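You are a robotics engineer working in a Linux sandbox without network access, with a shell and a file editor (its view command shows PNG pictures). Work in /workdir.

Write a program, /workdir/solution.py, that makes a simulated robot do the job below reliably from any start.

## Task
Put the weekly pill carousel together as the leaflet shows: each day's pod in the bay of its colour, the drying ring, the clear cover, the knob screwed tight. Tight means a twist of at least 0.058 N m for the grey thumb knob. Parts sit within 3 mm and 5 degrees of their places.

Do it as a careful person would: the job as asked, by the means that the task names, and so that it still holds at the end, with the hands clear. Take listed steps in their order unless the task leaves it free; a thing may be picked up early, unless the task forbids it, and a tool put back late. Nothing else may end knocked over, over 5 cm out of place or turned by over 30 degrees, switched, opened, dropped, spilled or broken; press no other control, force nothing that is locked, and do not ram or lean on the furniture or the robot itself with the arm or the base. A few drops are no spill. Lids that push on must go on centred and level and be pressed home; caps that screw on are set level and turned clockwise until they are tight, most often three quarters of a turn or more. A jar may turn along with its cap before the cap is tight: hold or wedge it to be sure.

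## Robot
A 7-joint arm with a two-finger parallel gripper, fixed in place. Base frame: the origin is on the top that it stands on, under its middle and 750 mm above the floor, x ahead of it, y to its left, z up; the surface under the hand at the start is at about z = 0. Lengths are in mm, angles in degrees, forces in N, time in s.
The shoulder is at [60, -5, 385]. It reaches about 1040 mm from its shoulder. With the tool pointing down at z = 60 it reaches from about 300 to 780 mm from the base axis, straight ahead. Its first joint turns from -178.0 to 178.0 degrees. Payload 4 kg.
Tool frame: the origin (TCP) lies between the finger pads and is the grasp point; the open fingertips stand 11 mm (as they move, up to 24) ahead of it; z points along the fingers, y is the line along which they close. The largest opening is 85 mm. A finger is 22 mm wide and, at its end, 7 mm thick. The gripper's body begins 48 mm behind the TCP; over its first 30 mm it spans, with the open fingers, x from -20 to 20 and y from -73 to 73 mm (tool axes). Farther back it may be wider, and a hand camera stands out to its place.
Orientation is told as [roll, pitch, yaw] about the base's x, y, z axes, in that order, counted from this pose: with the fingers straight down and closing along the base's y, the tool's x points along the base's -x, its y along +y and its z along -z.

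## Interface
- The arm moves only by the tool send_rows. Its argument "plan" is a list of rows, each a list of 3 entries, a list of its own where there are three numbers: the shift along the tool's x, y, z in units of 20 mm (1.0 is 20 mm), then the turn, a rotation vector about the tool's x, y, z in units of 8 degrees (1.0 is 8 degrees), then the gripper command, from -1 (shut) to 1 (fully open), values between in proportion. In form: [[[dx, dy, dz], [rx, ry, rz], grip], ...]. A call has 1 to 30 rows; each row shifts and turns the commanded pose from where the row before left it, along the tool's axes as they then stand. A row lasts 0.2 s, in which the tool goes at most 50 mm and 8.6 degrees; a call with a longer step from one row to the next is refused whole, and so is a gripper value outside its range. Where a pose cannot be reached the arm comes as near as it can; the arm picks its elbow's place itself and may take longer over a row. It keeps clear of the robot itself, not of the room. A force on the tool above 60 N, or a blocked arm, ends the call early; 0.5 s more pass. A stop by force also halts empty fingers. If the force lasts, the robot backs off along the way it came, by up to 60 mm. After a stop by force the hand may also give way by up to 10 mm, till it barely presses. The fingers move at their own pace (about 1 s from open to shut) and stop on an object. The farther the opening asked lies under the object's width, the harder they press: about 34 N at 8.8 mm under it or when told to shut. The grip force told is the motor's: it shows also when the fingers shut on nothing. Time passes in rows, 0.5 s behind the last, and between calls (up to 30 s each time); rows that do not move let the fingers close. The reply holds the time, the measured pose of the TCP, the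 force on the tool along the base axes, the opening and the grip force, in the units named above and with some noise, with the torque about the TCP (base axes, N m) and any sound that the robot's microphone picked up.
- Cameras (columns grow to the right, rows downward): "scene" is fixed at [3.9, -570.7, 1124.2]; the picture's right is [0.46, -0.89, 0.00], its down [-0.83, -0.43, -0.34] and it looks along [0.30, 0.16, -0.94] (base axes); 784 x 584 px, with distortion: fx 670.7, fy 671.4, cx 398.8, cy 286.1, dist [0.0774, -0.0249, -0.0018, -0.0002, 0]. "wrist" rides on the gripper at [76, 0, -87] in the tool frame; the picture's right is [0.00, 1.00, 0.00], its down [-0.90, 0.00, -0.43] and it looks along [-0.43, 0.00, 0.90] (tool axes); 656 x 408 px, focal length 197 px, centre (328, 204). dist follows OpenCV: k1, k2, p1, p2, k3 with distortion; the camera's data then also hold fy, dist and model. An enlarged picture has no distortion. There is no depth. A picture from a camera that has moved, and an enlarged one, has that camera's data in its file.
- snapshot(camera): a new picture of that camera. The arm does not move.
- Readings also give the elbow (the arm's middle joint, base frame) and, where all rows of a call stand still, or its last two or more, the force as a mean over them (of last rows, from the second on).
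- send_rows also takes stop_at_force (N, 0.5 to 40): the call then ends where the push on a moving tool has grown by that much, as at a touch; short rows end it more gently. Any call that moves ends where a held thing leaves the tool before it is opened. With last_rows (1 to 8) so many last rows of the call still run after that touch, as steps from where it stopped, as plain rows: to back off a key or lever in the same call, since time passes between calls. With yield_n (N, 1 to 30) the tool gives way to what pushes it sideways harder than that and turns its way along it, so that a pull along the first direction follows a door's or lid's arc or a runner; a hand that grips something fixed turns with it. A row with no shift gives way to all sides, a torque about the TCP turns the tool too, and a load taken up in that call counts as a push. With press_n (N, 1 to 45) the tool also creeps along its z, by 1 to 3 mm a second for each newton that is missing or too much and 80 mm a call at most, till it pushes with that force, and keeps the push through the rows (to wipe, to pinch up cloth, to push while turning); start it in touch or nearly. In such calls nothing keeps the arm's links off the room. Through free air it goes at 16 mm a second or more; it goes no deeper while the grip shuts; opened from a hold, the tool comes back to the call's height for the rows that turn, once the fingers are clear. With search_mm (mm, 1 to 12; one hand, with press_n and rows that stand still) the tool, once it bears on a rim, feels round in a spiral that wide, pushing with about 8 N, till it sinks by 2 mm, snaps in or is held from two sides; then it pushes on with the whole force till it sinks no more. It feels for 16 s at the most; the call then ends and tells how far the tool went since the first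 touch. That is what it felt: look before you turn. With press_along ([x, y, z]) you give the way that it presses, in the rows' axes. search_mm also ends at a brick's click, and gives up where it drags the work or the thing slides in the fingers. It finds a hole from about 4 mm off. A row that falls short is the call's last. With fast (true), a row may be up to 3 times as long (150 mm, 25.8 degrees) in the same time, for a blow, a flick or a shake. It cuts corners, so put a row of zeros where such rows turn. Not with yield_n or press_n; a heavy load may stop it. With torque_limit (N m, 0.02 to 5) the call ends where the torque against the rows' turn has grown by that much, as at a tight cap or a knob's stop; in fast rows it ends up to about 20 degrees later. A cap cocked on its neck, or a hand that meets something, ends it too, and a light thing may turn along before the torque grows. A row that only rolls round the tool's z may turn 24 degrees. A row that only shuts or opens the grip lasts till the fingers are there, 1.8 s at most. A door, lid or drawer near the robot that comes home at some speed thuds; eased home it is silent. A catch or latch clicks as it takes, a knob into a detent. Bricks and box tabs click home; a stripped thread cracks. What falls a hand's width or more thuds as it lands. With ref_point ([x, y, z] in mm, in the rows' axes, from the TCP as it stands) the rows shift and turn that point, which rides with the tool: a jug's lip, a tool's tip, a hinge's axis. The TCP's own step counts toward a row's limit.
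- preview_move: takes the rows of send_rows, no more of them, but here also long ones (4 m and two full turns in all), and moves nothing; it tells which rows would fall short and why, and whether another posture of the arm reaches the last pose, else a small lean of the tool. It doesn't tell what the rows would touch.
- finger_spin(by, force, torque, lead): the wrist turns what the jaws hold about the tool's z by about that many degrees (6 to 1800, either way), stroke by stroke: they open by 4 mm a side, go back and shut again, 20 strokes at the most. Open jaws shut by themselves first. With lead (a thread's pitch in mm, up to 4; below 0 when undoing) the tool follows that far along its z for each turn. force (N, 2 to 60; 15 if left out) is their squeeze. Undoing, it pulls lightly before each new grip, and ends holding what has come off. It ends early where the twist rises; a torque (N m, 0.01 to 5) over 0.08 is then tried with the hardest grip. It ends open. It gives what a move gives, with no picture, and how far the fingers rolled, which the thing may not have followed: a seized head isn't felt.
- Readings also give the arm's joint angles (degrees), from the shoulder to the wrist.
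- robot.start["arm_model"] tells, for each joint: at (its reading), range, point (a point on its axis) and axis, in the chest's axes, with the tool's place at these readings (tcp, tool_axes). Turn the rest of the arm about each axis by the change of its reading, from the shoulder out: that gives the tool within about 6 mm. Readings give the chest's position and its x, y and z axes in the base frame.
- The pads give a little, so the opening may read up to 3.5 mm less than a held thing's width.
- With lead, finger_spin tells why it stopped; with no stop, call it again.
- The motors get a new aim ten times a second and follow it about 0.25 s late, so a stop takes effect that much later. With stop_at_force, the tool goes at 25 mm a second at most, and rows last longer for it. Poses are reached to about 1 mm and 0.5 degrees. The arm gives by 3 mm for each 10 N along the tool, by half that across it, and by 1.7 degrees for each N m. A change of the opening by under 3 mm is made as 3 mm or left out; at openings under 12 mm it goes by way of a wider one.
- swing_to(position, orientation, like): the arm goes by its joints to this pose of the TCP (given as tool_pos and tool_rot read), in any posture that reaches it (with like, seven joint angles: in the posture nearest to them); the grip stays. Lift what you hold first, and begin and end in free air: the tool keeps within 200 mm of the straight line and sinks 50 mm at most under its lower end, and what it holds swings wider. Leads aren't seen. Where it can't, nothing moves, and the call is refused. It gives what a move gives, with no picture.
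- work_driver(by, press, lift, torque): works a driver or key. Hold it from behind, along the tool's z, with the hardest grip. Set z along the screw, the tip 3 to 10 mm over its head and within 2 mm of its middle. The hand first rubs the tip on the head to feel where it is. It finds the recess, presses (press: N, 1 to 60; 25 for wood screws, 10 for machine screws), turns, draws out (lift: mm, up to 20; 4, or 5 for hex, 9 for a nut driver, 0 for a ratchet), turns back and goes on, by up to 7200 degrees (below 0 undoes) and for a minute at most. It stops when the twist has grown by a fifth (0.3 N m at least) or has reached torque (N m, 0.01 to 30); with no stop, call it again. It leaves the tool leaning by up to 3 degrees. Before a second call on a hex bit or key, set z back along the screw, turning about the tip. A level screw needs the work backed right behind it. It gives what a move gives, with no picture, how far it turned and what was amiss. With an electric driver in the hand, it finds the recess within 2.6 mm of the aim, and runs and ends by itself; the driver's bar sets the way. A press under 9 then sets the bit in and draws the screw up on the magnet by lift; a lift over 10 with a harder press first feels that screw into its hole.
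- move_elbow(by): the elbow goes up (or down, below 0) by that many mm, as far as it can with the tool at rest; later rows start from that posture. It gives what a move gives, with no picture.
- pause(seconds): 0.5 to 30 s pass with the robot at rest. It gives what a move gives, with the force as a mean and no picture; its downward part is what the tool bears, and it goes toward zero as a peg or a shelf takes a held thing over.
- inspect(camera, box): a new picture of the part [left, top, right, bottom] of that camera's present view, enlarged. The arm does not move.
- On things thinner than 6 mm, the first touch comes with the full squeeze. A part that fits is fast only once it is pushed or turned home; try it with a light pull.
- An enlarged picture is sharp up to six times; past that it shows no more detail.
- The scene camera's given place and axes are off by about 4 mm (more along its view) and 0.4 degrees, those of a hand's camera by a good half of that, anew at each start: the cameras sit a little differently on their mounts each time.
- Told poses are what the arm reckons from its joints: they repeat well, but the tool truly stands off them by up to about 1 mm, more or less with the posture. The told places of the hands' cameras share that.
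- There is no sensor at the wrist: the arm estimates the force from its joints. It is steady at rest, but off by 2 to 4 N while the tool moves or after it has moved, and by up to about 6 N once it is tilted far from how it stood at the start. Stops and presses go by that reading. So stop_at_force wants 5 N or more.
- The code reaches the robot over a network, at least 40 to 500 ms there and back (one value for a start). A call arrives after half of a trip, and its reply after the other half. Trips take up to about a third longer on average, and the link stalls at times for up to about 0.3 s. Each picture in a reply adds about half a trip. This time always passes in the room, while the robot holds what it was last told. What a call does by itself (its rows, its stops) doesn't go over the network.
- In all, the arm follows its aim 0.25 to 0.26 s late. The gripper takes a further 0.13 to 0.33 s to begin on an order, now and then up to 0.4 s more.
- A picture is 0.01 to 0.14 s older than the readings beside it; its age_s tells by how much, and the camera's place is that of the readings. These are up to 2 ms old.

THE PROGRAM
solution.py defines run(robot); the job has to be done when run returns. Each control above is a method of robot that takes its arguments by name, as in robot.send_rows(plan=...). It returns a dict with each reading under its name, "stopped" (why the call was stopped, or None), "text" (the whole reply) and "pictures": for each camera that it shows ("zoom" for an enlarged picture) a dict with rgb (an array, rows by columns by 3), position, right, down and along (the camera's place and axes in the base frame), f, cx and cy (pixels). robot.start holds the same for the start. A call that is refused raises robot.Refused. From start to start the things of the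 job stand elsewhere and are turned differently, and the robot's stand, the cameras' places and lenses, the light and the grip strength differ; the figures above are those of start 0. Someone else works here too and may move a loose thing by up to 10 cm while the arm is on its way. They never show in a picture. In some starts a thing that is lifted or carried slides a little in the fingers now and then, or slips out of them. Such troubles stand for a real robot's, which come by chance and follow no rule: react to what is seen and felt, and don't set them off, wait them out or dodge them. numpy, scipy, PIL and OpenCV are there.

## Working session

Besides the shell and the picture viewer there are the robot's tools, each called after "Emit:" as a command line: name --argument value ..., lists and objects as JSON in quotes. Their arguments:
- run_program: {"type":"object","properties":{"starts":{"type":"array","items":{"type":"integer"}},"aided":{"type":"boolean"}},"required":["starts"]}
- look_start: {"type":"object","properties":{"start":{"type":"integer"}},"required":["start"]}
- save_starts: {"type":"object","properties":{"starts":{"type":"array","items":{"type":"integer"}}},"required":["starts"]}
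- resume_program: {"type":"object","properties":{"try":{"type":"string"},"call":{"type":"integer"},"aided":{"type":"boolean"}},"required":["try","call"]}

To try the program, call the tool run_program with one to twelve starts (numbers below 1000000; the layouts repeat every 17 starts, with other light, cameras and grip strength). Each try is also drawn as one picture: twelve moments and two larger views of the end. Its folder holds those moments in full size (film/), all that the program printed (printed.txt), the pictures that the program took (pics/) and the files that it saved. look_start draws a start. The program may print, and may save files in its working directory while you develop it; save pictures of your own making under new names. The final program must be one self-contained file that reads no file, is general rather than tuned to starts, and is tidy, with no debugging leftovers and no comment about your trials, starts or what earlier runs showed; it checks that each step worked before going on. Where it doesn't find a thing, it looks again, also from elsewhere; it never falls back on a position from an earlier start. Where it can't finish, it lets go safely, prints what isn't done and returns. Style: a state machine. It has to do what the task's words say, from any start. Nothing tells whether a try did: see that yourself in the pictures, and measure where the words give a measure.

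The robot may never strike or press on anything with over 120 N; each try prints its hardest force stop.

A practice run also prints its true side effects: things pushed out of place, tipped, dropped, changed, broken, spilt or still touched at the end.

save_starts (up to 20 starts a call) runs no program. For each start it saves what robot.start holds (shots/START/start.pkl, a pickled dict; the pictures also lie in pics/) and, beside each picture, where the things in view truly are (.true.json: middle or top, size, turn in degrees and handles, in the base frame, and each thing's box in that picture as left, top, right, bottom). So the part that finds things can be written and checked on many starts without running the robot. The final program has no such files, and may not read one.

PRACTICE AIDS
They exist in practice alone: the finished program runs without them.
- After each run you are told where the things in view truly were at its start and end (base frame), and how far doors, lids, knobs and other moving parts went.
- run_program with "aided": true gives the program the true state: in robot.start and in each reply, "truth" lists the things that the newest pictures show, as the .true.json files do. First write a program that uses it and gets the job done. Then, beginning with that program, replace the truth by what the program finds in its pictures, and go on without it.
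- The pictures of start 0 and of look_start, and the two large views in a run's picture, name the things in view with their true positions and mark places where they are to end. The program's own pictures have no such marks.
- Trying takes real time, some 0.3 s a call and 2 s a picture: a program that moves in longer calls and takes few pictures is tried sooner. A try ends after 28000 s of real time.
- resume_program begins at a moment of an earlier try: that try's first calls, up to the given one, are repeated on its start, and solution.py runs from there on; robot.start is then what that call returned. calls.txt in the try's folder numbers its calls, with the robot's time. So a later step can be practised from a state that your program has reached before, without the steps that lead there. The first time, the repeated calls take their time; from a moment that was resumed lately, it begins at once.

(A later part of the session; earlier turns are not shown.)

```bash
cd /workdir; cat parts/10_geom.py parts/20_kin.py parts/30_solid.py parts/40_view.py
```

```text
import itertools
from collections import Counter
from dataclasses import dataclass

import cv2
import numpy as np
from scipy.sparse.csgraph import dijkstra
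from scipy.spatial.transform import Rotation

# ----------------------------------------------------------------------------
# Poses: 4 x 4 matrices, lengths in mm, angles in degrees
# ----------------------------------------------------------------------------

X, Y, Z = np.eye(3)
FINGERS_DOWN = np.diag([-1.0, 1.0, -1.0])


def unit(v):
    v = np.asarray(v, float)
    return v / np.maximum(np.linalg.norm(v, axis=-1, keepdims=True), 1e-12)


def turn(axis, degrees):
    """Rotation matrix (or a stack of them) about a unit axis."""
    a = np.radians(degrees)[..., None, None]
    k = np.cross(np.eye(3), axis)
    return np.eye(3) + np.sin(a) * k + (1 - np.cos(a)) * (k @ k)


def pose(rotation=np.eye(3), position=(0, 0, 0)):
    rotation, position = np.asarray(rotation, float), np.asarray(position, float)
    T = np.zeros(np.broadcast_shapes(rotation.shape[:-2], position.shape[:-1]) + (4, 4))
    T[..., :3, :3], T[..., :3, 3], T[..., 3, 3] = rotation, position, 1
    return T


def shift(v):
    return pose(position=v)


def inverse(T):
    return np.linalg.inv(T)


def apply(T, points):
    return np.asarray(points, float) @ T[:3, :3].T + T[:3, 3]


def nudge(step):
    """Pose from a shift (mm) and a rotation vector (degrees)."""
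    return pose(cv2.Rodrigues(np.radians(step[3:6]))[0], step[:3])


def rotation_vector(R):
    return Rotation.from_matrix(R).as_rotvec(degrees=True)


def angle_between(a, b):
    return np.degrees(np.arccos(np.clip(np.sum(unit(a) * unit(b), axis=-1), -1, 1)))


def heading(v):
    return np.degrees(np.arctan2(v[..., 1], v[..., 0]))


def compass(degrees):
    a = np.radians(degrees)
    return np.stack([np.cos(a), np.sin(a), 0 * a], axis=-1)


def align(a, b):
    """Smallest rotation that takes direction a to direction b."""
    axis = np.cross(a, b)
    if np.linalg.norm(axis) < 1e-9:
        axis = np.cross(a, [0.6, 0.64, 0.48])
    return turn(unit(axis), angle_between(a, b))


def gap(A, B):
    """Distance and angle between two poses."""
    return (np.linalg.norm(A[:3, 3] - B[:3, 3]),
            np.linalg.norm(rotation_vector(A[:3, :3].T @ B[:3, :3])))


def near(A, B, distance, angle):
    return bool(np.all(np.less(gap(A, B), (distance, angle))))


def distinct(frames, distance=15.0, angle=2.0):
    kept = []
    for frame in frames:
        if not any(near(frame, other, distance, angle) for other in kept):
            kept.append(frame)
    return kept


# ----------------------------------------------------------------------------
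# Kinematics
# ----------------------------------------------------------------------------

class Kinematics:
    """The seven-joint arm, worked out for many postures at once."""

    SHOULDER, ELBOW, WRIST = 1, 3, 5

    def __init__(self, start):
        model = start["arm_model"]
        chest = pose(np.transpose(start["chest axes"]), start["chest position"])
        points = apply(chest, model["point"] + [model["tcp"]])
        axes = unit(np.array(model["axis"] + model["tool_axes"]) @ chest[:3, :3].T)
        for i, reading in enumerate(model["at"]):
            back = turn(axes[i], -reading)
            points[i + 1:] = (points[i + 1:] - points[i]) @ back.T + points[i]
            axes[i + 1:] = axes[i + 1:] @ back.T
        self.points, self.axes = points, axes[:7]
        self.tool_axes = Rotation.from_matrix(axes[7:].T).as_matrix()
        self.low, self.high = np.transpose(model["range"])
        self.shoulder = np.array([*points[0, :2], points[1, 2]])
        self.upper, self.fore, self.hand = np.diff(points[[1, 3, 5, 7], 2])

    def forward(self, q):
        """Tool poses, joint points and joint axes for postures q (n x 7)."""
        q = np.atleast_2d(q)
        R = np.tile(np.eye(3), (len(q), 1, 1))
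        points, axes = [np.tile(self.points[0], (len(q), 1))], []
        for i in range(7):
            axes.append(R @ self.axes[i])
            R = R @ turn(self.axes[i], q[:, i])
            points.append(points[-1] + R @ (self.points[i + 1] - self.points[i]))
        return pose(R @ self.tool_axes, points[7]), np.stack(points[:7], 1), np.stack(axes, 1)

    def follow(self, q, goals, rounds=4):
        """Postures near q that reach the goals, and whether they do."""
        q = np.array(np.broadcast_to(q, (len(goals), 7)), float)
        for last in [False] * rounds + [True]:
            T, points, axes = self.forward(q)
            twist = 0.5 * np.cross(T[:, :3, :3], goals[:, :3, :3], axis=1).sum(2)
            error = np.hstack([goals[:, :3, 3] - T[:, :3, 3], 300 * twist])
            if last:
                break
            J = np.concatenate([np.cross(axes, T[:, None, :3, 3] - points), 300 * axes], 2)
            step = J @ np.linalg.solve(J.transpose(0, 2, 1) @ J + 30 * np.eye(6), error[..., None])
            q += np.clip(np.degrees(step[..., 0]), -20, 20)
        return q, (np.linalg.norm(error, axis=1) < 1.5) & (self.slack(q) > 0)

    def slack(self, q):
        """Degrees left to the nearest joint limit; a straight elbow counts as a limit."""
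        reserve = np.array([3, 3, 3, 10, 3, 3, 3])
        return np.minimum(q - self.low - reserve, self.high - 3 - q).min(-1)

    def solve(self, goals, swivel, flip):
        """Postures with the elbow swivelled from upright by that angle; flip picks the wrist's branch."""
        reach = goals[:, :3, 3] - self.hand * goals[:, :3, 2] - self.shoulder
        d = np.linalg.norm(reach, axis=1, keepdims=True)
        line = reach / d
        side = unit(np.cross(Z, line))
        s = np.radians(swivel)[:, None]
        ahead = np.clip((self.upper ** 2 - self.fore ** 2 + d ** 2) / (2 * d), 0, 0.998 * self.upper)
        upper = ahead * line + np.sqrt(self.upper ** 2 - ahead ** 2) * (
            np.cos(s) * np.cross(line, side) + np.sin(s) * side)
        q = np.zeros((len(goals), 7))
        R = np.tile(np.eye(3), (len(goals), 1, 1))
        for i, link in ((0, upper), (2, reach - upper), (4, goals[:, :3, 2])):
            local = np.einsum("nji,nj->ni", R, link)
            way = np.where(flip, -1, 1) if i == 4 else np.ones(len(goals))
            q[:, i] = heading(local * way[:, None]) * np.sign(self.axes[i, 2])
            q[:, i + 1] = angle_between(local, Z) * way
            R = R @ turn(self.axes[i], q[:, i]) @ turn(self.axes[i + 1], q[:, i + 1])
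        rest = R.transpose(0, 2, 1) @ goals[:, :3, :3] @ self.tool_axes.T
        q[:, 6] = heading(rest[:, :, 0]) * np.sign(self.axes[6, 2])
        hopeful = (d[:, 0] < self.upper + self.fore) & (self.slack(q) > -4)
        reached = np.zeros(len(goals), bool)
        if hopeful.any():
            q[hopeful], reached[hopeful] = self.follow(q[hopeful], goals[hopeful], 3)
        return q, reached


# ----------------------------------------------------------------------------
# Solids and the robot's own shape
# ----------------------------------------------------------------------------

def rectangle(x0, x1, y0, y1):
    return np.array([[x0, y0], [x1, y0], [x1, y1], [x0, y1]], float)


def circle(radius, count=24):
    return radius * compass(np.arange(count) * 360 / count)[:, :2]


def at_height(outline, z):
    return np.column_stack([outline, np.full(len(outline), float(z))])


class Prism:
    """A convex, anticlockwise outline drawn out from z0 to z1 in its own frame.

    The margin is the distance that the robot is to keep from it.
    """

    def __init__(self, frame, outline, z0, z1, margin=0.0):
        edges = np.roll(outline, -1, 0) - outline
        self.normals = unit(edges[:, ::-1] * [1, -1])
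        if len(outline) < 12:
            self.normals = np.vstack([self.normals, circle(1, 16)])
        self.offsets = (outline @ self.normals.T).max(0)
        self.to_local, self.z0, self.z1, self.margin = inverse(frame), z0, z1, margin
        corners = apply(frame, np.vstack([at_height(outline, z0), at_height(outline, z1)]))
        self.low, self.high = corners.min(0), corners.max(0)

    def distance(self, points):
        p = apply(self.to_local, points)
        side = (p[..., :2] @ self.normals.T - self.offsets).max(-1)
        end = np.maximum(self.z0 - p[..., 2], p[..., 2] - self.z1)
        outside = np.hypot(np.maximum(side, 0), np.maximum(end, 0))
        return outside + np.minimum(np.maximum(side, end), 0) - self.margin

    def hides(self, eye, points):
        """Which of the points cannot be seen from the eye."""
        planes = np.vstack([at_height(self.normals, 0), Z, -Z])
        limits = np.r_[self.offsets, self.z1, -self.z0] + self.margin
        start = planes @ apply(self.to_local, eye) - limits
        rate = apply(self.to_local, points) @ planes.T - limits - start
        crossing = -start / np.where(np.abs(rate) < 1e-9, 1e-9, rate)
        enters = np.where(rate < 0, crossing, 0).max(-1)
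        leaves = np.where(rate >= 0, crossing, 1).min(-1)
        return np.maximum(enters, 0) < np.minimum(leaves, 1)


def clearance(centres, radii, solids, enough=15.0):
    """Least gap between each set of balls (n x m x 3) and the solids, up to 'enough'."""
    least = np.full(centres.shape[:2], enough)
    if len(centres) == 0:
        return np.zeros(0)
    low, high = centres.min(0) - radii[:, None], centres.max(0) + radii[:, None]
    for solid in solids:
        reach = enough + solid.margin
        close = ((low < solid.high + reach) & (high > solid.low - reach)).all(1)
        if close.any():
            least[:, close] = np.minimum(least[:, close], solid.distance(centres[:, close]) - radii[close])
    return least.min(1)


def carried(poses, balls):
    """Centres of balls (m x 4: centre and radius) that ride with each of the poses."""
    return balls[:, :3] @ poses[:, :3, :3].transpose(0, 2, 1) + poses[:, None, :3, 3]


FULL_OPENING = 85.0
PAD_HALF_WIDTH = 11.0
PAD_LENGTH = 37.5

STAND = [
    Prism(pose(), rectangle(-88, 125, -130, 215), 62, 100, 4),
    Prism(pose(), circle(108), 0, 62, 4),
    Prism(shift([60, 0, 0]), circle(50), 100, 320, 12),
    Prism(shift([60, 0, 0]), circle(78), 320, 435, 12),
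]
MAST = [
    Prism(shift([-50, 170, 0]), circle(42), 100, 900, 20),
    Prism(shift([-50, 170, 0]), circle(120), 680, 950, 20),
]


def fingertip(opening):
    """How far the fingertips stand ahead of the TCP; they swing on a link as they close."""
    return np.sqrt(57.15 ** 2 - (opening / 2 - 5.6) ** 2) - 32.85


def hand_balls(opening):
    """The hand at that opening as balls in the tool frame."""
    finger = [(x, out, back, 1.0) for x in (-10, 0, 10) for out in (1, 6.5) for back in (1, 7, 14, 22, 30, 37)]
    finger += [(x, 10, back, 4.0) for x in (-3.5, 3.5) for back in (10, 16, 22, 28, 34)]
    finger += [(x, out, back, 6.5) for x in (-8, 0, 8) for out, back in ((8, 44), (17, 47), (26, 51))]
    face, tip = opening / 2, fingertip(opening)
    balls = [(x, face + out, tip - back, r) for x, out, back, r in finger]
    crank = np.array([55 + 0.09 * opening, -68 - 0.24 * opening])
    for share in (0.25, 0.5, 0.75, 1.0):
        outer = (1 - share) * np.array([face + 26, tip - 51]) + share * crank
        inner = (1 - share) * np.array([face + 8, tip - 44]) + share * np.array([13, -80])
        balls += [(x, *outer, 8.0) for x in (-7, 7)] + [(x, *inner, 8.0) for x in (-12, 0, 12)]
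    balls += [(0, 20, -70, 21), (0, 36, -85, 19), (80, 10, -101, 21), (58, 26, -152, 28)]
    balls += [(x, -y, z, r) for x, y, z, r in balls]
    balls += [(0, 0, -68, 21), (-42, 0, -103, 27), (52, 0, -115, 14), (58, 0, -152, 28), (0, 0, -268, 54)]
    balls += [(0, 0, z, 43) for z in (-122, -155, -190, -225)]
    return np.array(balls, float)


def hand_screens(tool, opening):
    """The parts of the hand that stand in its own camera's view."""
    face, tip = opening / 2, fingertip(opening)
    return [Prism(tool, rectangle(-12, 12, face - 0.3, face + 15), tip - 45, tip + 1),
            Prism(tool, rectangle(-12, 12, -face - 15, -face + 0.3), tip - 45, tip + 1),
            Prism(tool, rectangle(-21, 21, -77, 77), -200, tip - 39)]


def arm_balls(joints):
    """Centres and radii of balls round the upper arm and the forearm."""
    shoulder, elbow, wrist = (joints[:, [i]] for i in (Kinematics.SHOULDER, Kinematics.ELBOW, Kinematics.WRIST))
    upper = np.array([0.35, 0.5, 0.65, 0.82, 1.0])[:, None]
    fore = np.array([0.2, 0.36, 0.52, 0.68, 0.84, 1.0])[:, None]
    centres = np.concatenate([shoulder + upper * (elbow - shoulder), elbow + fore * (wrist - elbow)], 1)
    return centres, np.array([52, 50, 55, 66, 78, 66, 52, 45, 45, 54, 62.0])


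# The workplace in the desk's frame: the origin lies under the middle of the
# organiser, x runs to the right along the back wall, y towards that wall.
DESK = rectangle(-477, 723, -763, 87)
MAT = rectangle(-477, 346, -480, 87)
ORGANISER = rectangle(-132, 132, -83.5, 83.5)
ORGANISER_HEIGHT = 110.0
SHELF = rectangle(550, 730, -505, 90)
SHELF_TOP = 390.0


def leaflet(desk):
    side_view = np.array([[-146, 0], [90, 0], [90, 272], [25, 272]], float)
    return Prism(desk @ pose(np.column_stack([Y, Z, X])), side_view, 135, 600, 8)


def shelf(desk):
    return Prism(desk, SHELF, SHELF_TOP - 22, SHELF_TOP + 240, 15)


def furniture(desk):
    """All that stands on or round the desk and has to be left alone."""
    organiser = Prism(desk, ORGANISER, 0, ORGANISER_HEIGHT, 6)
    drawer_handles = Prism(desk, rectangle(-132, -30, -96, 0), 0, 95, 4)
    brackets = Prism(desk, rectangle(590, 730, -440, 30), 230, SHELF_TOP, 10)
    back_wall = Prism(desk, rectangle(-1500, 1500, 88, 400), -100, 2000, 20)
    side_wall = Prism(desk, rectangle(725, 1000, -2000, 400), -100, 2000, 12)
    return [organiser, drawer_handles, leaflet(desk), shelf(desk), brackets, back_wall, side_wall]


# ----------------------------------------------------------------------------
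# Pictures
# ----------------------------------------------------------------------------

class View:
    """A picture with its camera. 'screens' are solids known to block the sight."""

    CHANNELS = np.array([[0.33, 0.33, 0.33], [0.7, -0.7, 0], [0.4, 0.4, -0.8]], np.float32)

    def __init__(self, picture, mount=np.eye(4), screens=()):
        axes = np.column_stack([picture["right"], picture["down"], picture["along"]])
        self.told = pose(Rotation.from_matrix(axes).as_matrix(), picture["position"])
        self.frame = self.told @ mount
        self.focal = np.array([picture["f"], picture.get("fy", picture["f"])])
        self.centre = np.array([picture["cx"], picture["cy"]]) - 0.5
        self.distortion = picture.get("dist")
        self.screens = list(screens)
        self.rgb = np.ascontiguousarray(picture["rgb"], np.uint8)
        self.size = np.array(self.rgb.shape[1::-1])
        self.channels = cv2.GaussianBlur(np.sqrt(self.rgb.astype(np.float32) + 12) @ self.CHANNELS.T, (0, 0), 0.9)

    @property
    def eye(self):
        return self.frame[:3, 3]

    def project(self, points, frame=None):
        frame = self.frame if frame is None else frame
        local = (np.asarray(points, float) - frame[:3, 3]) @ frame[:3, :3]
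        xy = local[..., :2] / np.maximum(local[..., 2:], 1e-3)
        if self.distortion is not None:
            k1, k2, p1, p2, k3 = self.distortion
            x, y = np.clip(xy[..., :1], -3, 3), np.clip(xy[..., 1:], -3, 3)
            r = np.minimum(x * x + y * y, 2.5)
            xy = xy * (1 + r * (k1 + r * (k2 + r * k3))) + np.concatenate(
                [2 * p1 * x * y + p2 * (r + 2 * x * x), p1 * (r + 2 * y * y) + 2 * p2 * x * y], -1)
        return xy * self.focal + self.centre

    def scale(self, points):
        """Pixels per mm at the points."""
        return self.focal[0] / np.maximum((np.asarray(points) - self.eye) @ self.frame[:3, 2], 1.0)

    def sees(self, points, screens=()):
        pixels = self.project(points)
        seen = ((pixels > 3) & (pixels < self.size - 4)).all(-1)
        for solid in [*self.screens, *screens]:
            if seen.any():
                seen[seen] = ~solid.hides(self.eye, points[seen])
        return seen

    def sample(self, image, pixels):
        flat = np.clip(pixels, -9, 9999).astype(np.float32).reshape(len(pixels), -1, 2)
        values = cv2.remap(image, flat, None, cv2.INTER_LINEAR, borderMode=cv2.BORDER_REPLICATE)
        return values.reshape(pixels.shape[:-1] + image.shape[2:])

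    def lines(self, points, tangents):
        """Pixels and unit normals of short edges in space."""
        pixels = self.project(points)
        return pixels, unit(self.project(points + 0.1 * tangents) - pixels)[..., ::-1] * [1, -1]

    def nearest_edges(self, pixels, normals, reach):
        """Offset along each normal to the likeliest edge within reach (pixels), and its strength."""
        steps = np.arange(-np.ceil(reach) - 2, np.ceil(reach) + 2.1)
        sideways = np.array([-3, -1.5, 0, 1.5, 3])[:, None] * (normals[:, None, None, ::-1] * [1, -1])
        across = pixels[:, None] + steps[:, None] * normals[:, None]
        profile = self.sample(self.channels, across[:, :, None] + sideways).mean(2)
        slope = np.linalg.norm(profile[:, 2:] - profile[:, :-2], axis=2) / 2
        before, here, after = slope[:, :-2], slope[:, 1:-1], slope[:, 2:]
        steps = steps[2:-2]
        merit = np.sqrt(here) * np.exp(-0.5 * (steps / reach) ** 2) * ((here >= before) & (here >= after))
        best = np.arange(len(pixels)), merit.argmax(1)
        bend = np.minimum(before[best] - 2 * here[best] + after[best], -1e-6)
        offset = steps[best[1]] + np.clip(0.5 * (before[best] - after[best]) / bend, -1, 1)
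        return offset, np.where(merit[best] > 0, here[best], 0)
```

```bash
cd /workdir; cat parts/50_shapes.py parts/70_arm.py
```

```text
# ----------------------------------------------------------------------------
# The carousel's parts; each frame lies in the middle of the underside, z up
# ----------------------------------------------------------------------------

def dotted(corners, spacing, closed=True):
    """Points along a polygon, clear of its corners, and the direction at each."""
    corners = np.asarray(corners, float)
    points, tangents = [], []
    for a, b in list(zip(corners, np.roll(corners, -1, 0)))[:None if closed else -1]:
        count = max(1, round(np.linalg.norm(b - a) / spacing))
        points.append(a + (np.arange(count)[:, None] + 0.5) / count * (b - a))
        tangents.append(np.tile(unit(b - a), (count, 1)))
    return np.vstack(points), np.vstack(tangents)


def joined(edge_sets):
    return tuple(np.concatenate(column) for column in zip(*edge_sets))


class Body:
    """An upright convex piece with bevelled ends, perhaps with a bore and with seams round it.

    bevels: the size of the lower one, and the height and the width of the upper one.
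    """

    def __init__(self, outline, z0, z1, bevels=(0.0, 0.0, 0.0), bore=0.0, seams=()):
        self.outline, self.z0, self.z1, self.bore = outline, z0, z1, bore
        self.middle = (z0 + z1) / 2 * Z
        points, self.tangents = dotted(at_height(outline, 0), 3.5)
        normals = np.cross(self.tangents, Z)
        under, over, inset = bevels
        levels = [(under, z0), (0, z0 + under), *((0, z) for z in seams), (0, z1 - over), (inset, z1)]
        slopes = [(0, -1), (1, -1), *[(1, 0)] * (len(seams) + 1), (1, 1), (0, 1)]
        self.rings = np.stack([points - inset * normals + z * Z for inset, z in levels])
        self.faces = np.stack([out * normals + up * Z for out, up in slopes])
        self.sides = (np.roll(outline, -1, 0) - outline)[:, ::-1] * [1, -1]
        self.mouth = dotted(at_height(circle(bore, 32), 0), 9)

    def edges(self, eye, creases=True):
        """Points and directions of the contour, the creases and the bore's mouth as seen from the eye."""
        sight = eye - self.rings
        below, above = (self.faces[:-1] * sight).sum(2) > 0, (self.faces[1:] * sight).sum(2) > 0
        shown = below != above
        shown[2:] |= below[2:] & above[2:] & creases
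        found = [(self.rings[shown], self.tangents[shown.nonzero()[1]])]
        facing = (self.sides * (eye[:2] - self.outline)).sum(1) > 0
        for corner in self.outline[facing != np.roll(facing, 1)]:
            length = (self.z1 - self.z0) * np.linalg.norm(unit(eye - [*corner, self.z1])[:2])
            heights = np.linspace(self.z0, self.z1, int(length / 2.5) + 1)[1:-1, None]
            found.append((np.r_[corner, 0] + heights * Z, np.tile(Z, (len(heights), 1))))
        end = self.z1 if eye[2] > self.z1 else self.z0
        if self.bore and abs(unit(eye - end * Z)[2]) > 0.25:
            found.append((self.mouth[0] + end * Z, self.mouth[1]))
        return joined(found)

    def solid(self, frame, margin=0.0):
        coarse = self.outline[::max(1, len(self.outline) // 24)]
        return Prism(frame, coarse, self.z0, self.z1, margin)


@dataclass(eq=False)
class Shape:
    """A kind of part.

    grips: (direction of closing, centre x, centre y, width); the first suits assembly.
    floors: how low the fingers may reach, above the underside.
    hover: the height over its place at which it is lined up.
    guided: the height over its place from which it slides home by itself.
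    """

    bodies: list
    grips: list
    floors: tuple
    hover: float
    guided: float
    round: bool = True

    def __post_init__(self):
        self.handle = self.bodies[-1]
        self.height, self.middle = self.handle.z1, self.handle.middle
        self.radius = np.linalg.norm(self.handle.outline, axis=1).max()
        self.corners = np.vstack([at_height(body.outline[::max(1, len(body.outline) // 12)], z)
                                  for body in self.bodies for z in (body.z0, body.z1)])

    def edges(self, eye, creases=True):
        return joined(body.edges(eye, creases and body is self.handle) for body in self.bodies)

    def solids(self, frame, margin=0.0):
        return [body.solid(frame, margin) for body in self.bodies]


class Contour:
    """A body or a shape without its creases, which are easily mistaken for each other."""

    def __init__(self, shape):
        self.shape, self.middle = shape, shape.middle

    def edges(self, eye):
        return self.shape.edges(eye, creases=False)


POD_OUTLINE = np.array([[-23, -10.6], [16.7, -29.7], [21.5, -15.2], [23, 0], [21.5, 15.2], [16.7, 29.7], [-23, 10.6]])
POD_GRIPS = [(0, 0, 0, 46.0), (90, 16.7, 0, 59.4)] + [
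    (way * angle, x, way * y, width) for way in (1, -1)
    for angle, x, y, width in ((64.3, 5.1, 5.6, 53.5), (45.4, -3.1, 9.6, 56.6), (34, -3.1, 9.6, 55.5), (9, 0, 0, 47.5))]

POD = Shape([Body(POD_OUTLINE, 0, 34, (1.8, 1.15, 1.15), seams=(29.1,))], POD_GRIPS, (21, 15), 44, 6, round=False)
RING = Shape([Body(circle(16.05, 48), 0, 23, (1.0, 1.0, 1.0), 6.1)], [(0, 0, 0, 32.0)], (11, 6), 65, 22)
HUB = Body(circle(16.05, 48), 29, 45, (0.0, 1.0, 1.0), 5.6)
COVER = Shape([Body(circle(80, 96), 0, 29, (0.0, 1.0, 1.0)), HUB], [(0, 0, 0, 32.0)], (31.5,), 36, 0)
KNOB = Shape([Body(circle(14.95, 48), 0, 17.2, (0.0, 1.7, 0.75))], [(0, 0, 0, 30.0)], (4,), 19, 0)


class Base:
    """The carousel's base with the pods that are in; its x axis runs through the middle of Monday's bay."""

    RADIUS, RIM_INSIDE, RIM_TOP = 80.0, 74.9, 26.0
    FLOOR, HUB_TOP, POST_TOP, STUD_TOP = 14.0, 25.0, 70.0, 80.0
    BAY_RADIUS, BAY_STEP = 50.0, -360 / 7
    middle, radius = 20 * Z, RADIUS

    def __init__(self):
        self.wall = Body(circle(self.RADIUS + 0.05, 72), 0, self.RIM_TOP)
        self.post = Body(circle(5, 24), self.HUB_TOP, self.POST_TOP)
        self.stud = Body(circle(3, 24), self.POST_TOP, self.STUD_TOP)
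        self.lip = dotted(at_height(circle(self.RIM_INSIDE, 72), self.RIM_TOP), 9)
        arc = 70.9 * compass(np.linspace(-22.2, 22.2, 7))[:, :2]
        self.patch = at_height(np.vstack([[29.2, -9.3], arc, [29.2, 9.3]]), self.FLOOR + 0.15)
        self.patch_edges = dotted(self.patch, 6)
        self.pod_top = dotted(at_height(POD_OUTLINE * 0.98, POD.height - 0.5), 8)
        self.pods = {}

    def bay(self, day):
        return pose(turn(Z, day * self.BAY_STEP))

    def edges(self, eye):
        """The wall's contour, the rim's lip, the empty bays' colour patches and the tops of the pods."""
        found = [self.wall.edges(eye), self.lip]
        points, tangents = self.patch_edges
        for day in set(range(7)) - set(self.pods):
            R = self.bay(day)[:3, :3]
            sight = eye @ R - points
            x, y, _ = (points + sight * (self.RIM_TOP - self.FLOOR) / sight[:, 2:]).T
            shown = (x > 26) & (np.hypot(x, y) < 73) & (x * np.sin(np.pi / 7) - abs(y) * np.cos(np.pi / 7) > 2.5)
            found.append((points[shown] @ R.T, tangents[shown] @ R.T))
        points, tangents = joined(found)
        for frame in self.pods.values():
            shown = ~POD.handle.solid(frame, 0.7).hides(eye, points)
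            points, tangents = points[shown], tangents[shown]
        tops = [(apply(frame, self.pod_top[0]), self.pod_top[1] @ frame[:3, :3].T) for frame in self.pods.values()]
        return joined([(points, tangents)] + tops)

    def solids(self, frame, margin=0.0):
        return [body.solid(frame, margin) for body in (self.wall, self.post, self.stud)]


# ----------------------------------------------------------------------------
# Fitting shapes to pictures
# ----------------------------------------------------------------------------

EDGE_STRENGTH = 0.035


@dataclass
class Match:
    """Edges of a shape paired with edges in one picture."""

    view: View
    points: np.ndarray
    normals: np.ndarray
    targets: np.ndarray
    strength: np.ndarray
    scale: float

    @classmethod
    def find(cls, shape, frame, view, reach):
        points, tangents = shape.edges(apply(inverse(frame), view.eye))
        seen = view.sees(apply(frame, points))
        if seen.sum() < 6:
            return None
        pixels, normals = view.lines(apply(frame, points[seen]), tangents[seen] @ frame[:3, :3].T)
        scale = np.median(view.scale(apply(frame, points[seen])))
        offsets, strength = view.nearest_edges(pixels, normals, np.clip(reach * scale, 2, 60))
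        return cls(view, points[seen], normals, pixels + offsets[:, None] * normals, strength, scale)

    def misses(self, frame, camera=None):
        """How far, in mm, each edge lies from its partner."""
        pixels = self.view.project(apply(frame, self.points), camera)
        return ((self.targets - pixels) * self.normals).sum(1) / self.scale

    def trust(self):
        return np.clip(self.strength / EDGE_STRENGTH - 0.7, 0, 1)


def robust_step(misses, trust, tolerance, restraint, size):
    """One linearised step that makes misses(step) small, outliers aside, and restraint(step) too."""
    steps = np.vstack([np.zeros(size), 0.01 * np.eye(size)])
    values = np.array([np.r_[misses(s), restraint(s)] for s in steps])
    now, J = values[0], (values[1:] - values[0]).T / 0.01
    step, weights, n = np.zeros(size), np.ones(len(now)), len(trust)
    for width in (2 * tolerance, tolerance, tolerance):
        weights[:n] = trust / (1 + ((now + J @ step)[:n] / width) ** 2) ** 2 / (2 * tolerance) ** 2
        step = -np.linalg.solve(J.T @ (J * weights[:, None]) + 1e-4 * np.eye(size), J.T @ (now * weights))
    return step


def fit(shape, guess, views, slack=(20, 20, 20, 20, 20, 20), reaches=(4, 3, 2, 1.2, 0.8, 0.8), restraint=None):
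    """Pose of the shape near the guess, and the share of its edges that the pictures bear out.

    slack: how far it may well be from the guess along and about its own axes.
    restraint: further terms, a function of the pose, that should be about 1 or less.
    """
    to_middle, from_middle = shift(shape.middle), shift(-shape.middle)
    anchor, frame = inverse(guess @ to_middle), guess

    def moved(step):
        return frame @ to_middle @ nudge(step) @ from_middle

    def held_back(step):
        off = anchor @ moved(step) @ to_middle
        terms = np.r_[off[:3, 3], np.degrees(cv2.Rodrigues(off[:3, :3])[0].ravel())] / slack
        return terms if restraint is None else np.r_[terms, restraint(moved(step))]

    for reach in reaches:
        matches = [m for m in (Match.find(shape, frame, view, reach) for view in views) if m]
        if not matches:
            return guess, 0.0
        frame = moved(robust_step(lambda step: np.concatenate([m.misses(moved(step)) for m in matches]),
                                  np.concatenate([m.trust() for m in matches]), reach / 2.5, held_back, 6))
    return frame, support(shape, frame, views)


def settle(shape, guesses, views, restraint=None):
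    """The best fit from any of the guesses, shaken about so that each crease finds its own line."""
    def fitted(start, reaches):
        frame, share = fit(shape, start, views, reaches=reaches, restraint=restraint)
        return frame, (share + support(Contour(shape), frame, views)) / 2

    rough = [fit(Contour(shape), guess, views, (9, 9, 9, 5, 5, 9), (3, 2.5, 1.5), restraint)[0] for guess in guesses]
    best = best_of(fitted(start, (1.5, 1.0, 0.7, 0.7)) for start in distinct(rough, 0.5, 1.0))
    for _ in range(3):
        pivot = pose(views[0].frame[:3, :3], apply(best[0], shape.middle))
        other = best_of(fitted(pivot @ nudge(step) @ inverse(pivot) @ best[0], (1.0, 0.7, 0.7))
                        for step in 2.5 * np.vstack([np.eye(6)[2:5], -np.eye(6)[2:5]]))
        if other[1] < best[1] + 0.005:
            break
        best = other
    return best


def best_of(entries):
    return max(entries, key=lambda entry: entry[1])


def confirmed(shape, frame, views, tolerance):
    """For each visible edge point of the shape, whether the pictures have an edge there."""
    matches = [m for m in (Match.find(shape, frame, view, 2 * tolerance) for view in views) if m]
    hits = [(abs(m.misses(frame)) < max(tolerance, 0.8 / m.scale)) & (m.strength > EDGE_STRENGTH) for m in matches]
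    return np.concatenate([np.zeros(0, bool)] + hits)


def support(shape, frame, views, tolerance=0.45):
    hits = confirmed(shape, frame, views, tolerance)
    return hits.sum() / max(len(hits), 25)


def calibrate(base, sightings):
    """The base's pose and the wrist camera's offset on its mount, from (view, apparent pose) pairs."""
    matches = [Match.find(base, frame, view, 1.0) for view, frame in sightings]
    trust = np.concatenate([m.trust() for m in matches])
    offset, frame = np.zeros(6), sightings[0][1]

    def misses(step):
        return np.concatenate([m.misses(frame @ nudge(step[6:]), m.view.told @ nudge(offset + step[:6]))
                               for m in matches])

    def held_back(step):
        T = frame @ nudge(step[6:])
        return np.r_[(offset + step[:6]) / [3, 3, 3, 0.25, 0.25, 0.25], T[2, 3] / 0.3, T[:2, 2] / 0.001]

    for tolerance in (5, 2, 1, 0.6, 0.6):
        step = robust_step(misses, trust, tolerance, held_back, 12)
        offset, frame = offset + step[:6], frame @ nudge(step[6:])
    return frame, nudge(offset)


def edge_maps(image, count=12):
    """For each of 'count' directions, how surely an edge runs across it at each pixel (0 to 1)."""
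    image = image.reshape(*image.shape[:2], -1)
    gx, gy = (cv2.Sobel(image, cv2.CV_32F, *d, scale=0.125).reshape(image.shape) for d in ((1, 0), (0, 1)))
    xx, yy, xy = (gx * gx).sum(2), (gy * gy).sum(2), (gx * gy).sum(2)
    power = xx + yy + 1e-9
    sureness = power / (power + (1.3 * EDGE_STRENGTH) ** 2)
    return np.stack([sureness * ((c * c * xx + 2 * c * s * xy + s * s * yy) / power) ** 4
                     for c, s, _ in compass(np.arange(count) * 180 / count).astype(np.float32)])


def likely_poses(shape, view, image, centre, rotations, leeway, count):
    """The best few poses of a shape, its middle within leeway (mm) of the centre, by trying them all."""
    shrink = min(1.0, 0.9 / view.scale(centre))
    small = cv2.resize(image, None, fx=shrink, fy=shrink, interpolation=cv2.INTER_AREA)
    span = int(leeway * shrink * view.scale(centre)) + 1
    maps = np.pad(edge_maps(cv2.GaussianBlur(small, (0, 0), 0.7)), ((0, 0), (span, span), (span, span)))
    windows = np.lib.stride_tricks.sliding_window_view(maps, (2 * span + 1,) * 2, axis=(1, 2))
    ranked = []
    for R in rotations:
        frame = pose(R, centre - R @ shape.middle)
        points, tangents = shape.edges((view.eye - frame[:3, 3]) @ R)
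        pixels, normals = view.lines(apply(frame, points), tangents @ R.T)
        u, v = np.clip(np.rint((pixels + 0.5) * shrink - 0.5), 0, np.array(small.shape[1::-1]) - 1).astype(int).T
        score = windows[np.rint(heading(normals) * len(maps) / 180).astype(int) % len(maps), v, u].mean(0)
        row, column = np.unravel_index(score.argmax(), score.shape)
        across = np.array([column - span, row - span, 0]) / shrink / view.scale(centre)
        ranked.append((score.max(), shift(view.frame[:3, :3] @ across) @ frame))
    return [frame for _, frame in sorted(ranked, key=lambda entry: -entry[0])[:count]]


# ----------------------------------------------------------------------------
# Planning and making moves
# ----------------------------------------------------------------------------

CAMERA = np.array([76.0, 0.0, -87.0])


def between(start, goal, shares):
    """Poses on the straight way from one pose to another."""
    spin = Rotation.from_rotvec(np.outer(shares, rotation_vector(start[:3, :3].T @ goal[:3, :3])), degrees=True)
    return pose(start[:3, :3] @ spin.as_matrix(), start[:3, 3] + np.outer(shares, goal[:3, 3] - start[:3, 3]))


class Space:
    """The room that a hand of the given balls, and the arm behind it, have among solids."""

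    SWIVELS = np.array([0, 20, -20, 40, -40, 65, -65, 90, -90], float)

    def __init__(self, kinematics, solids, balls):
        self.kinematics, self.solids, self.balls = kinematics, solids, balls

    def hand_gap(self, poses):
        return clearance(carried(poses, self.balls), self.balls[:, 3], self.solids + STAND + MAST)

    def gap(self, postures):
        tools, joints, _ = self.kinematics.forward(postures)
        return np.minimum(self.hand_gap(tools), clearance(*arm_balls(joints), self.solids + MAST))

    def postures(self, goals, swivels=SWIVELS):
        """Free postures for the goals: the goal's index, the posture and how awkward it is."""
        free = np.flatnonzero(self.hand_gap(goals) > 0)
        index, swivel, flip = (a.ravel() for a in np.meshgrid(free, swivels, [False, True], indexing="ij"))
        if len(index) == 0:
            return index, np.zeros((0, 7)), np.zeros(0)
        q, good = self.kinematics.solve(goals[index], swivel, flip)
        index, swivel, q = index[good], swivel[good], q[good]
        room = clearance(*arm_balls(self.kinematics.forward(q)[1]), self.solids + MAST, 40.0)
        awkward = (0.5 * abs(swivel) + 0.2 * abs(q[:, 4]) + (40 - room)
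                   + 3 * np.maximum(0, 15 - abs(q[:, 5])) + 3 * np.maximum(0, 10 - self.kinematics.slack(q)))
        return index[room > 3], q[room > 3], awkward[room > 3]

    def glide(self, postures, starts, goals):
        """Postures after straight moves that keep the tool's turn, and which of them go smoothly."""
        good = np.ones(len(postures), bool)
        steps = int(np.linalg.norm(goals[:, :3, 3] - starts[:, :3, 3], axis=1).max(initial=0) / 12) + 1
        for share in np.arange(1, steps + 1) / steps:
            onward, reached = self.kinematics.follow(postures, starts + share * (goals - starts), 2)
            good &= reached & (abs(onward - postures).max(1) < 14) & (self.gap(onward) > 0)
            postures = onward
        return postures, good

    def route(self, start, goal, effort=30):
        """Postures to pass on the way to the goal, or None. Ways are tested only once they look shortest."""
        nodes = [start, goal]
        for end in (start, goal):
            tool = self.kinematics.forward(end)[0]
            out = unit((tool[0, :3, 3] - self.kinematics.shoulder) * [1, 1, 0])
            for step in (25 * Z, 20 * Z - 25 * out, 20 * Z + 20 * out, -40 * out):
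                q, reached = end, True
                for count in range(1, 7):
                    q, fine = self.kinematics.follow(q, shift(count * step) @ tool, 3)
                    reached &= fine[0]
                    if reached and count % 2 == 0:
                        nodes.append(q[0])
            ready = np.array([heading(out), 25, 0, 100, 0, 55, end[6]])
            nodes += [end + share * (ready - end) for share in (0.2, 0.5, 1.0)]
        dice, nodes = np.random.default_rng(effort), np.array(nodes)
        first, second = nodes[dice.integers(len(nodes), size=(2, effort))]
        mixed = np.where(dice.random((effort, 7)) < 0.5, first, second) + dice.normal(0, 10, (effort, 7))
        nodes = np.vstack([nodes, mixed[self.kinematics.slack(mixed) > 0]])
        gaps = self.gap(nodes)
        nodes = nodes[(gaps > 3) | (np.arange(len(nodes)) < 2)]
        apart = abs(nodes[:, None] - nodes)
        cost = apart.max(2) + 0.4 * np.linalg.norm(apart[..., :6], axis=2) + 15
        tested = np.zeros(cost.shape, bool)
        for _ in range(8 * effort):
            before = dijkstra(cost, indices=0, return_predecessors=True)[1]
            path = [1]
            while path[0] > 0:
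                path.insert(0, before[path[0]])
            if path[0] < 0:
                return None
            untested = [leg for leg in zip(path, path[1:]) if not tested[leg]]
            if not untested:
                return nodes[path[1:]]
            for a, b in untested:
                count = int(apart[a, b] @ [14, 14, 9, 10, 5, 6, 2] / 14) + 3
                needed = np.zeros(count) if a else np.minimum(0, gaps[0] - 1 + np.arange(count))
                tested[a, b] = tested[b, a] = True
                if (self.gap(np.linspace(nodes[a], nodes[b], count)) < needed).any():
                    cost[a, b] = cost[b, a] = np.inf
        return None


class Arm:
    """The robot's controls, in terms of poses."""

    def __init__(self, robot):
        self.robot, self.reading = robot, robot.start
        self.kinematics = Kinematics(robot.start)
        self.aim, self.opening = self.tool, FULL_OPENING

    @property
    def tool(self):
        spin = Rotation.from_euler("xyz", self.reading["tool_rot"], degrees=True)
        return pose(spin.as_matrix() @ FINGERS_DOWN, self.reading["tool_pos"])

    @property
    def posture(self):
        return np.array(self.reading["joint angles"], float)

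    @property
    def width(self):
        return self.reading["width"]

    def call(self, control, aim=None, **arguments):
        """Work a control that leaves the tool aimed at 'aim'; False if it was refused or stopped."""
        try:
            self.reading = getattr(self.robot, control)(**arguments)
        except self.robot.Refused:
            return False
        done = not self.reading["stopped"] and (aim is None or gap(aim, self.tool)[0] < 6)
        self.aim = aim if done and aim is not None else self.tool
        return done

    def swing(self, posture, goal=None):
        """Go by the joints to a posture, in stages if the tool would stray far from the straight line."""
        tools = self.kinematics.forward(np.linspace(self.posture, posture, 13))[0]
        track = tools[:, :3, 3]
        stray = np.linalg.norm(track - np.linspace(track[0], track[-1], 13), axis=1).max()
        sag = track[[0, -1], 2].min() - track[:, 2].min()
        if stray > 140 or sag > 35:
            return self.swing((self.posture + posture) / 2) and self.swing(posture, goal)
        goal = tools[-1] if goal is None else goal
        orientation = Rotation.from_matrix(goal[:3, :3] @ FINGERS_DOWN).as_euler("xyz", degrees=True)
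        return self.call("swing_to", goal, position=goal[:3, 3].tolist(), orientation=orientation.tolist(),
                         like=posture.tolist())

    def travel(self, space, posture, goal):
        """Go round all obstacles to a pose, arriving in the given posture."""
        for effort in (20, 80):
            way = space.route(self.posture, posture, effort)
            if way is not None:
                return all(self.swing(q) for q in way[:-1]) and self.swing(posture, goal)
        return False

    def row(self, step=np.eye(4)):
        return [(step[:3, 3] / 20).tolist(), (rotation_vector(step[:3, :3]) / 8).tolist(),
                2 * self.opening / FULL_OPENING - 1]

    def slide(self, goal, pace=10.0, **stops):
        """Go straight to a pose, by 'pace' mm a row."""
        distance, angle = gap(self.aim, goal)
        count = int(min(29, max(distance / pace, angle / 4))) + 1
        stages = between(self.aim, goal, np.linspace(0, 1, count + 1))
        return self.call("send_rows", goal, plan=[self.row(s) for s in inverse(stages[:-1]) @ stages[1:]], **stops)

    def grip(self, opening):
        self.opening = float(np.clip(opening, 0, FULL_OPENING))
        return self.call("send_rows", self.aim, plan=[self.row()] * 2)
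```

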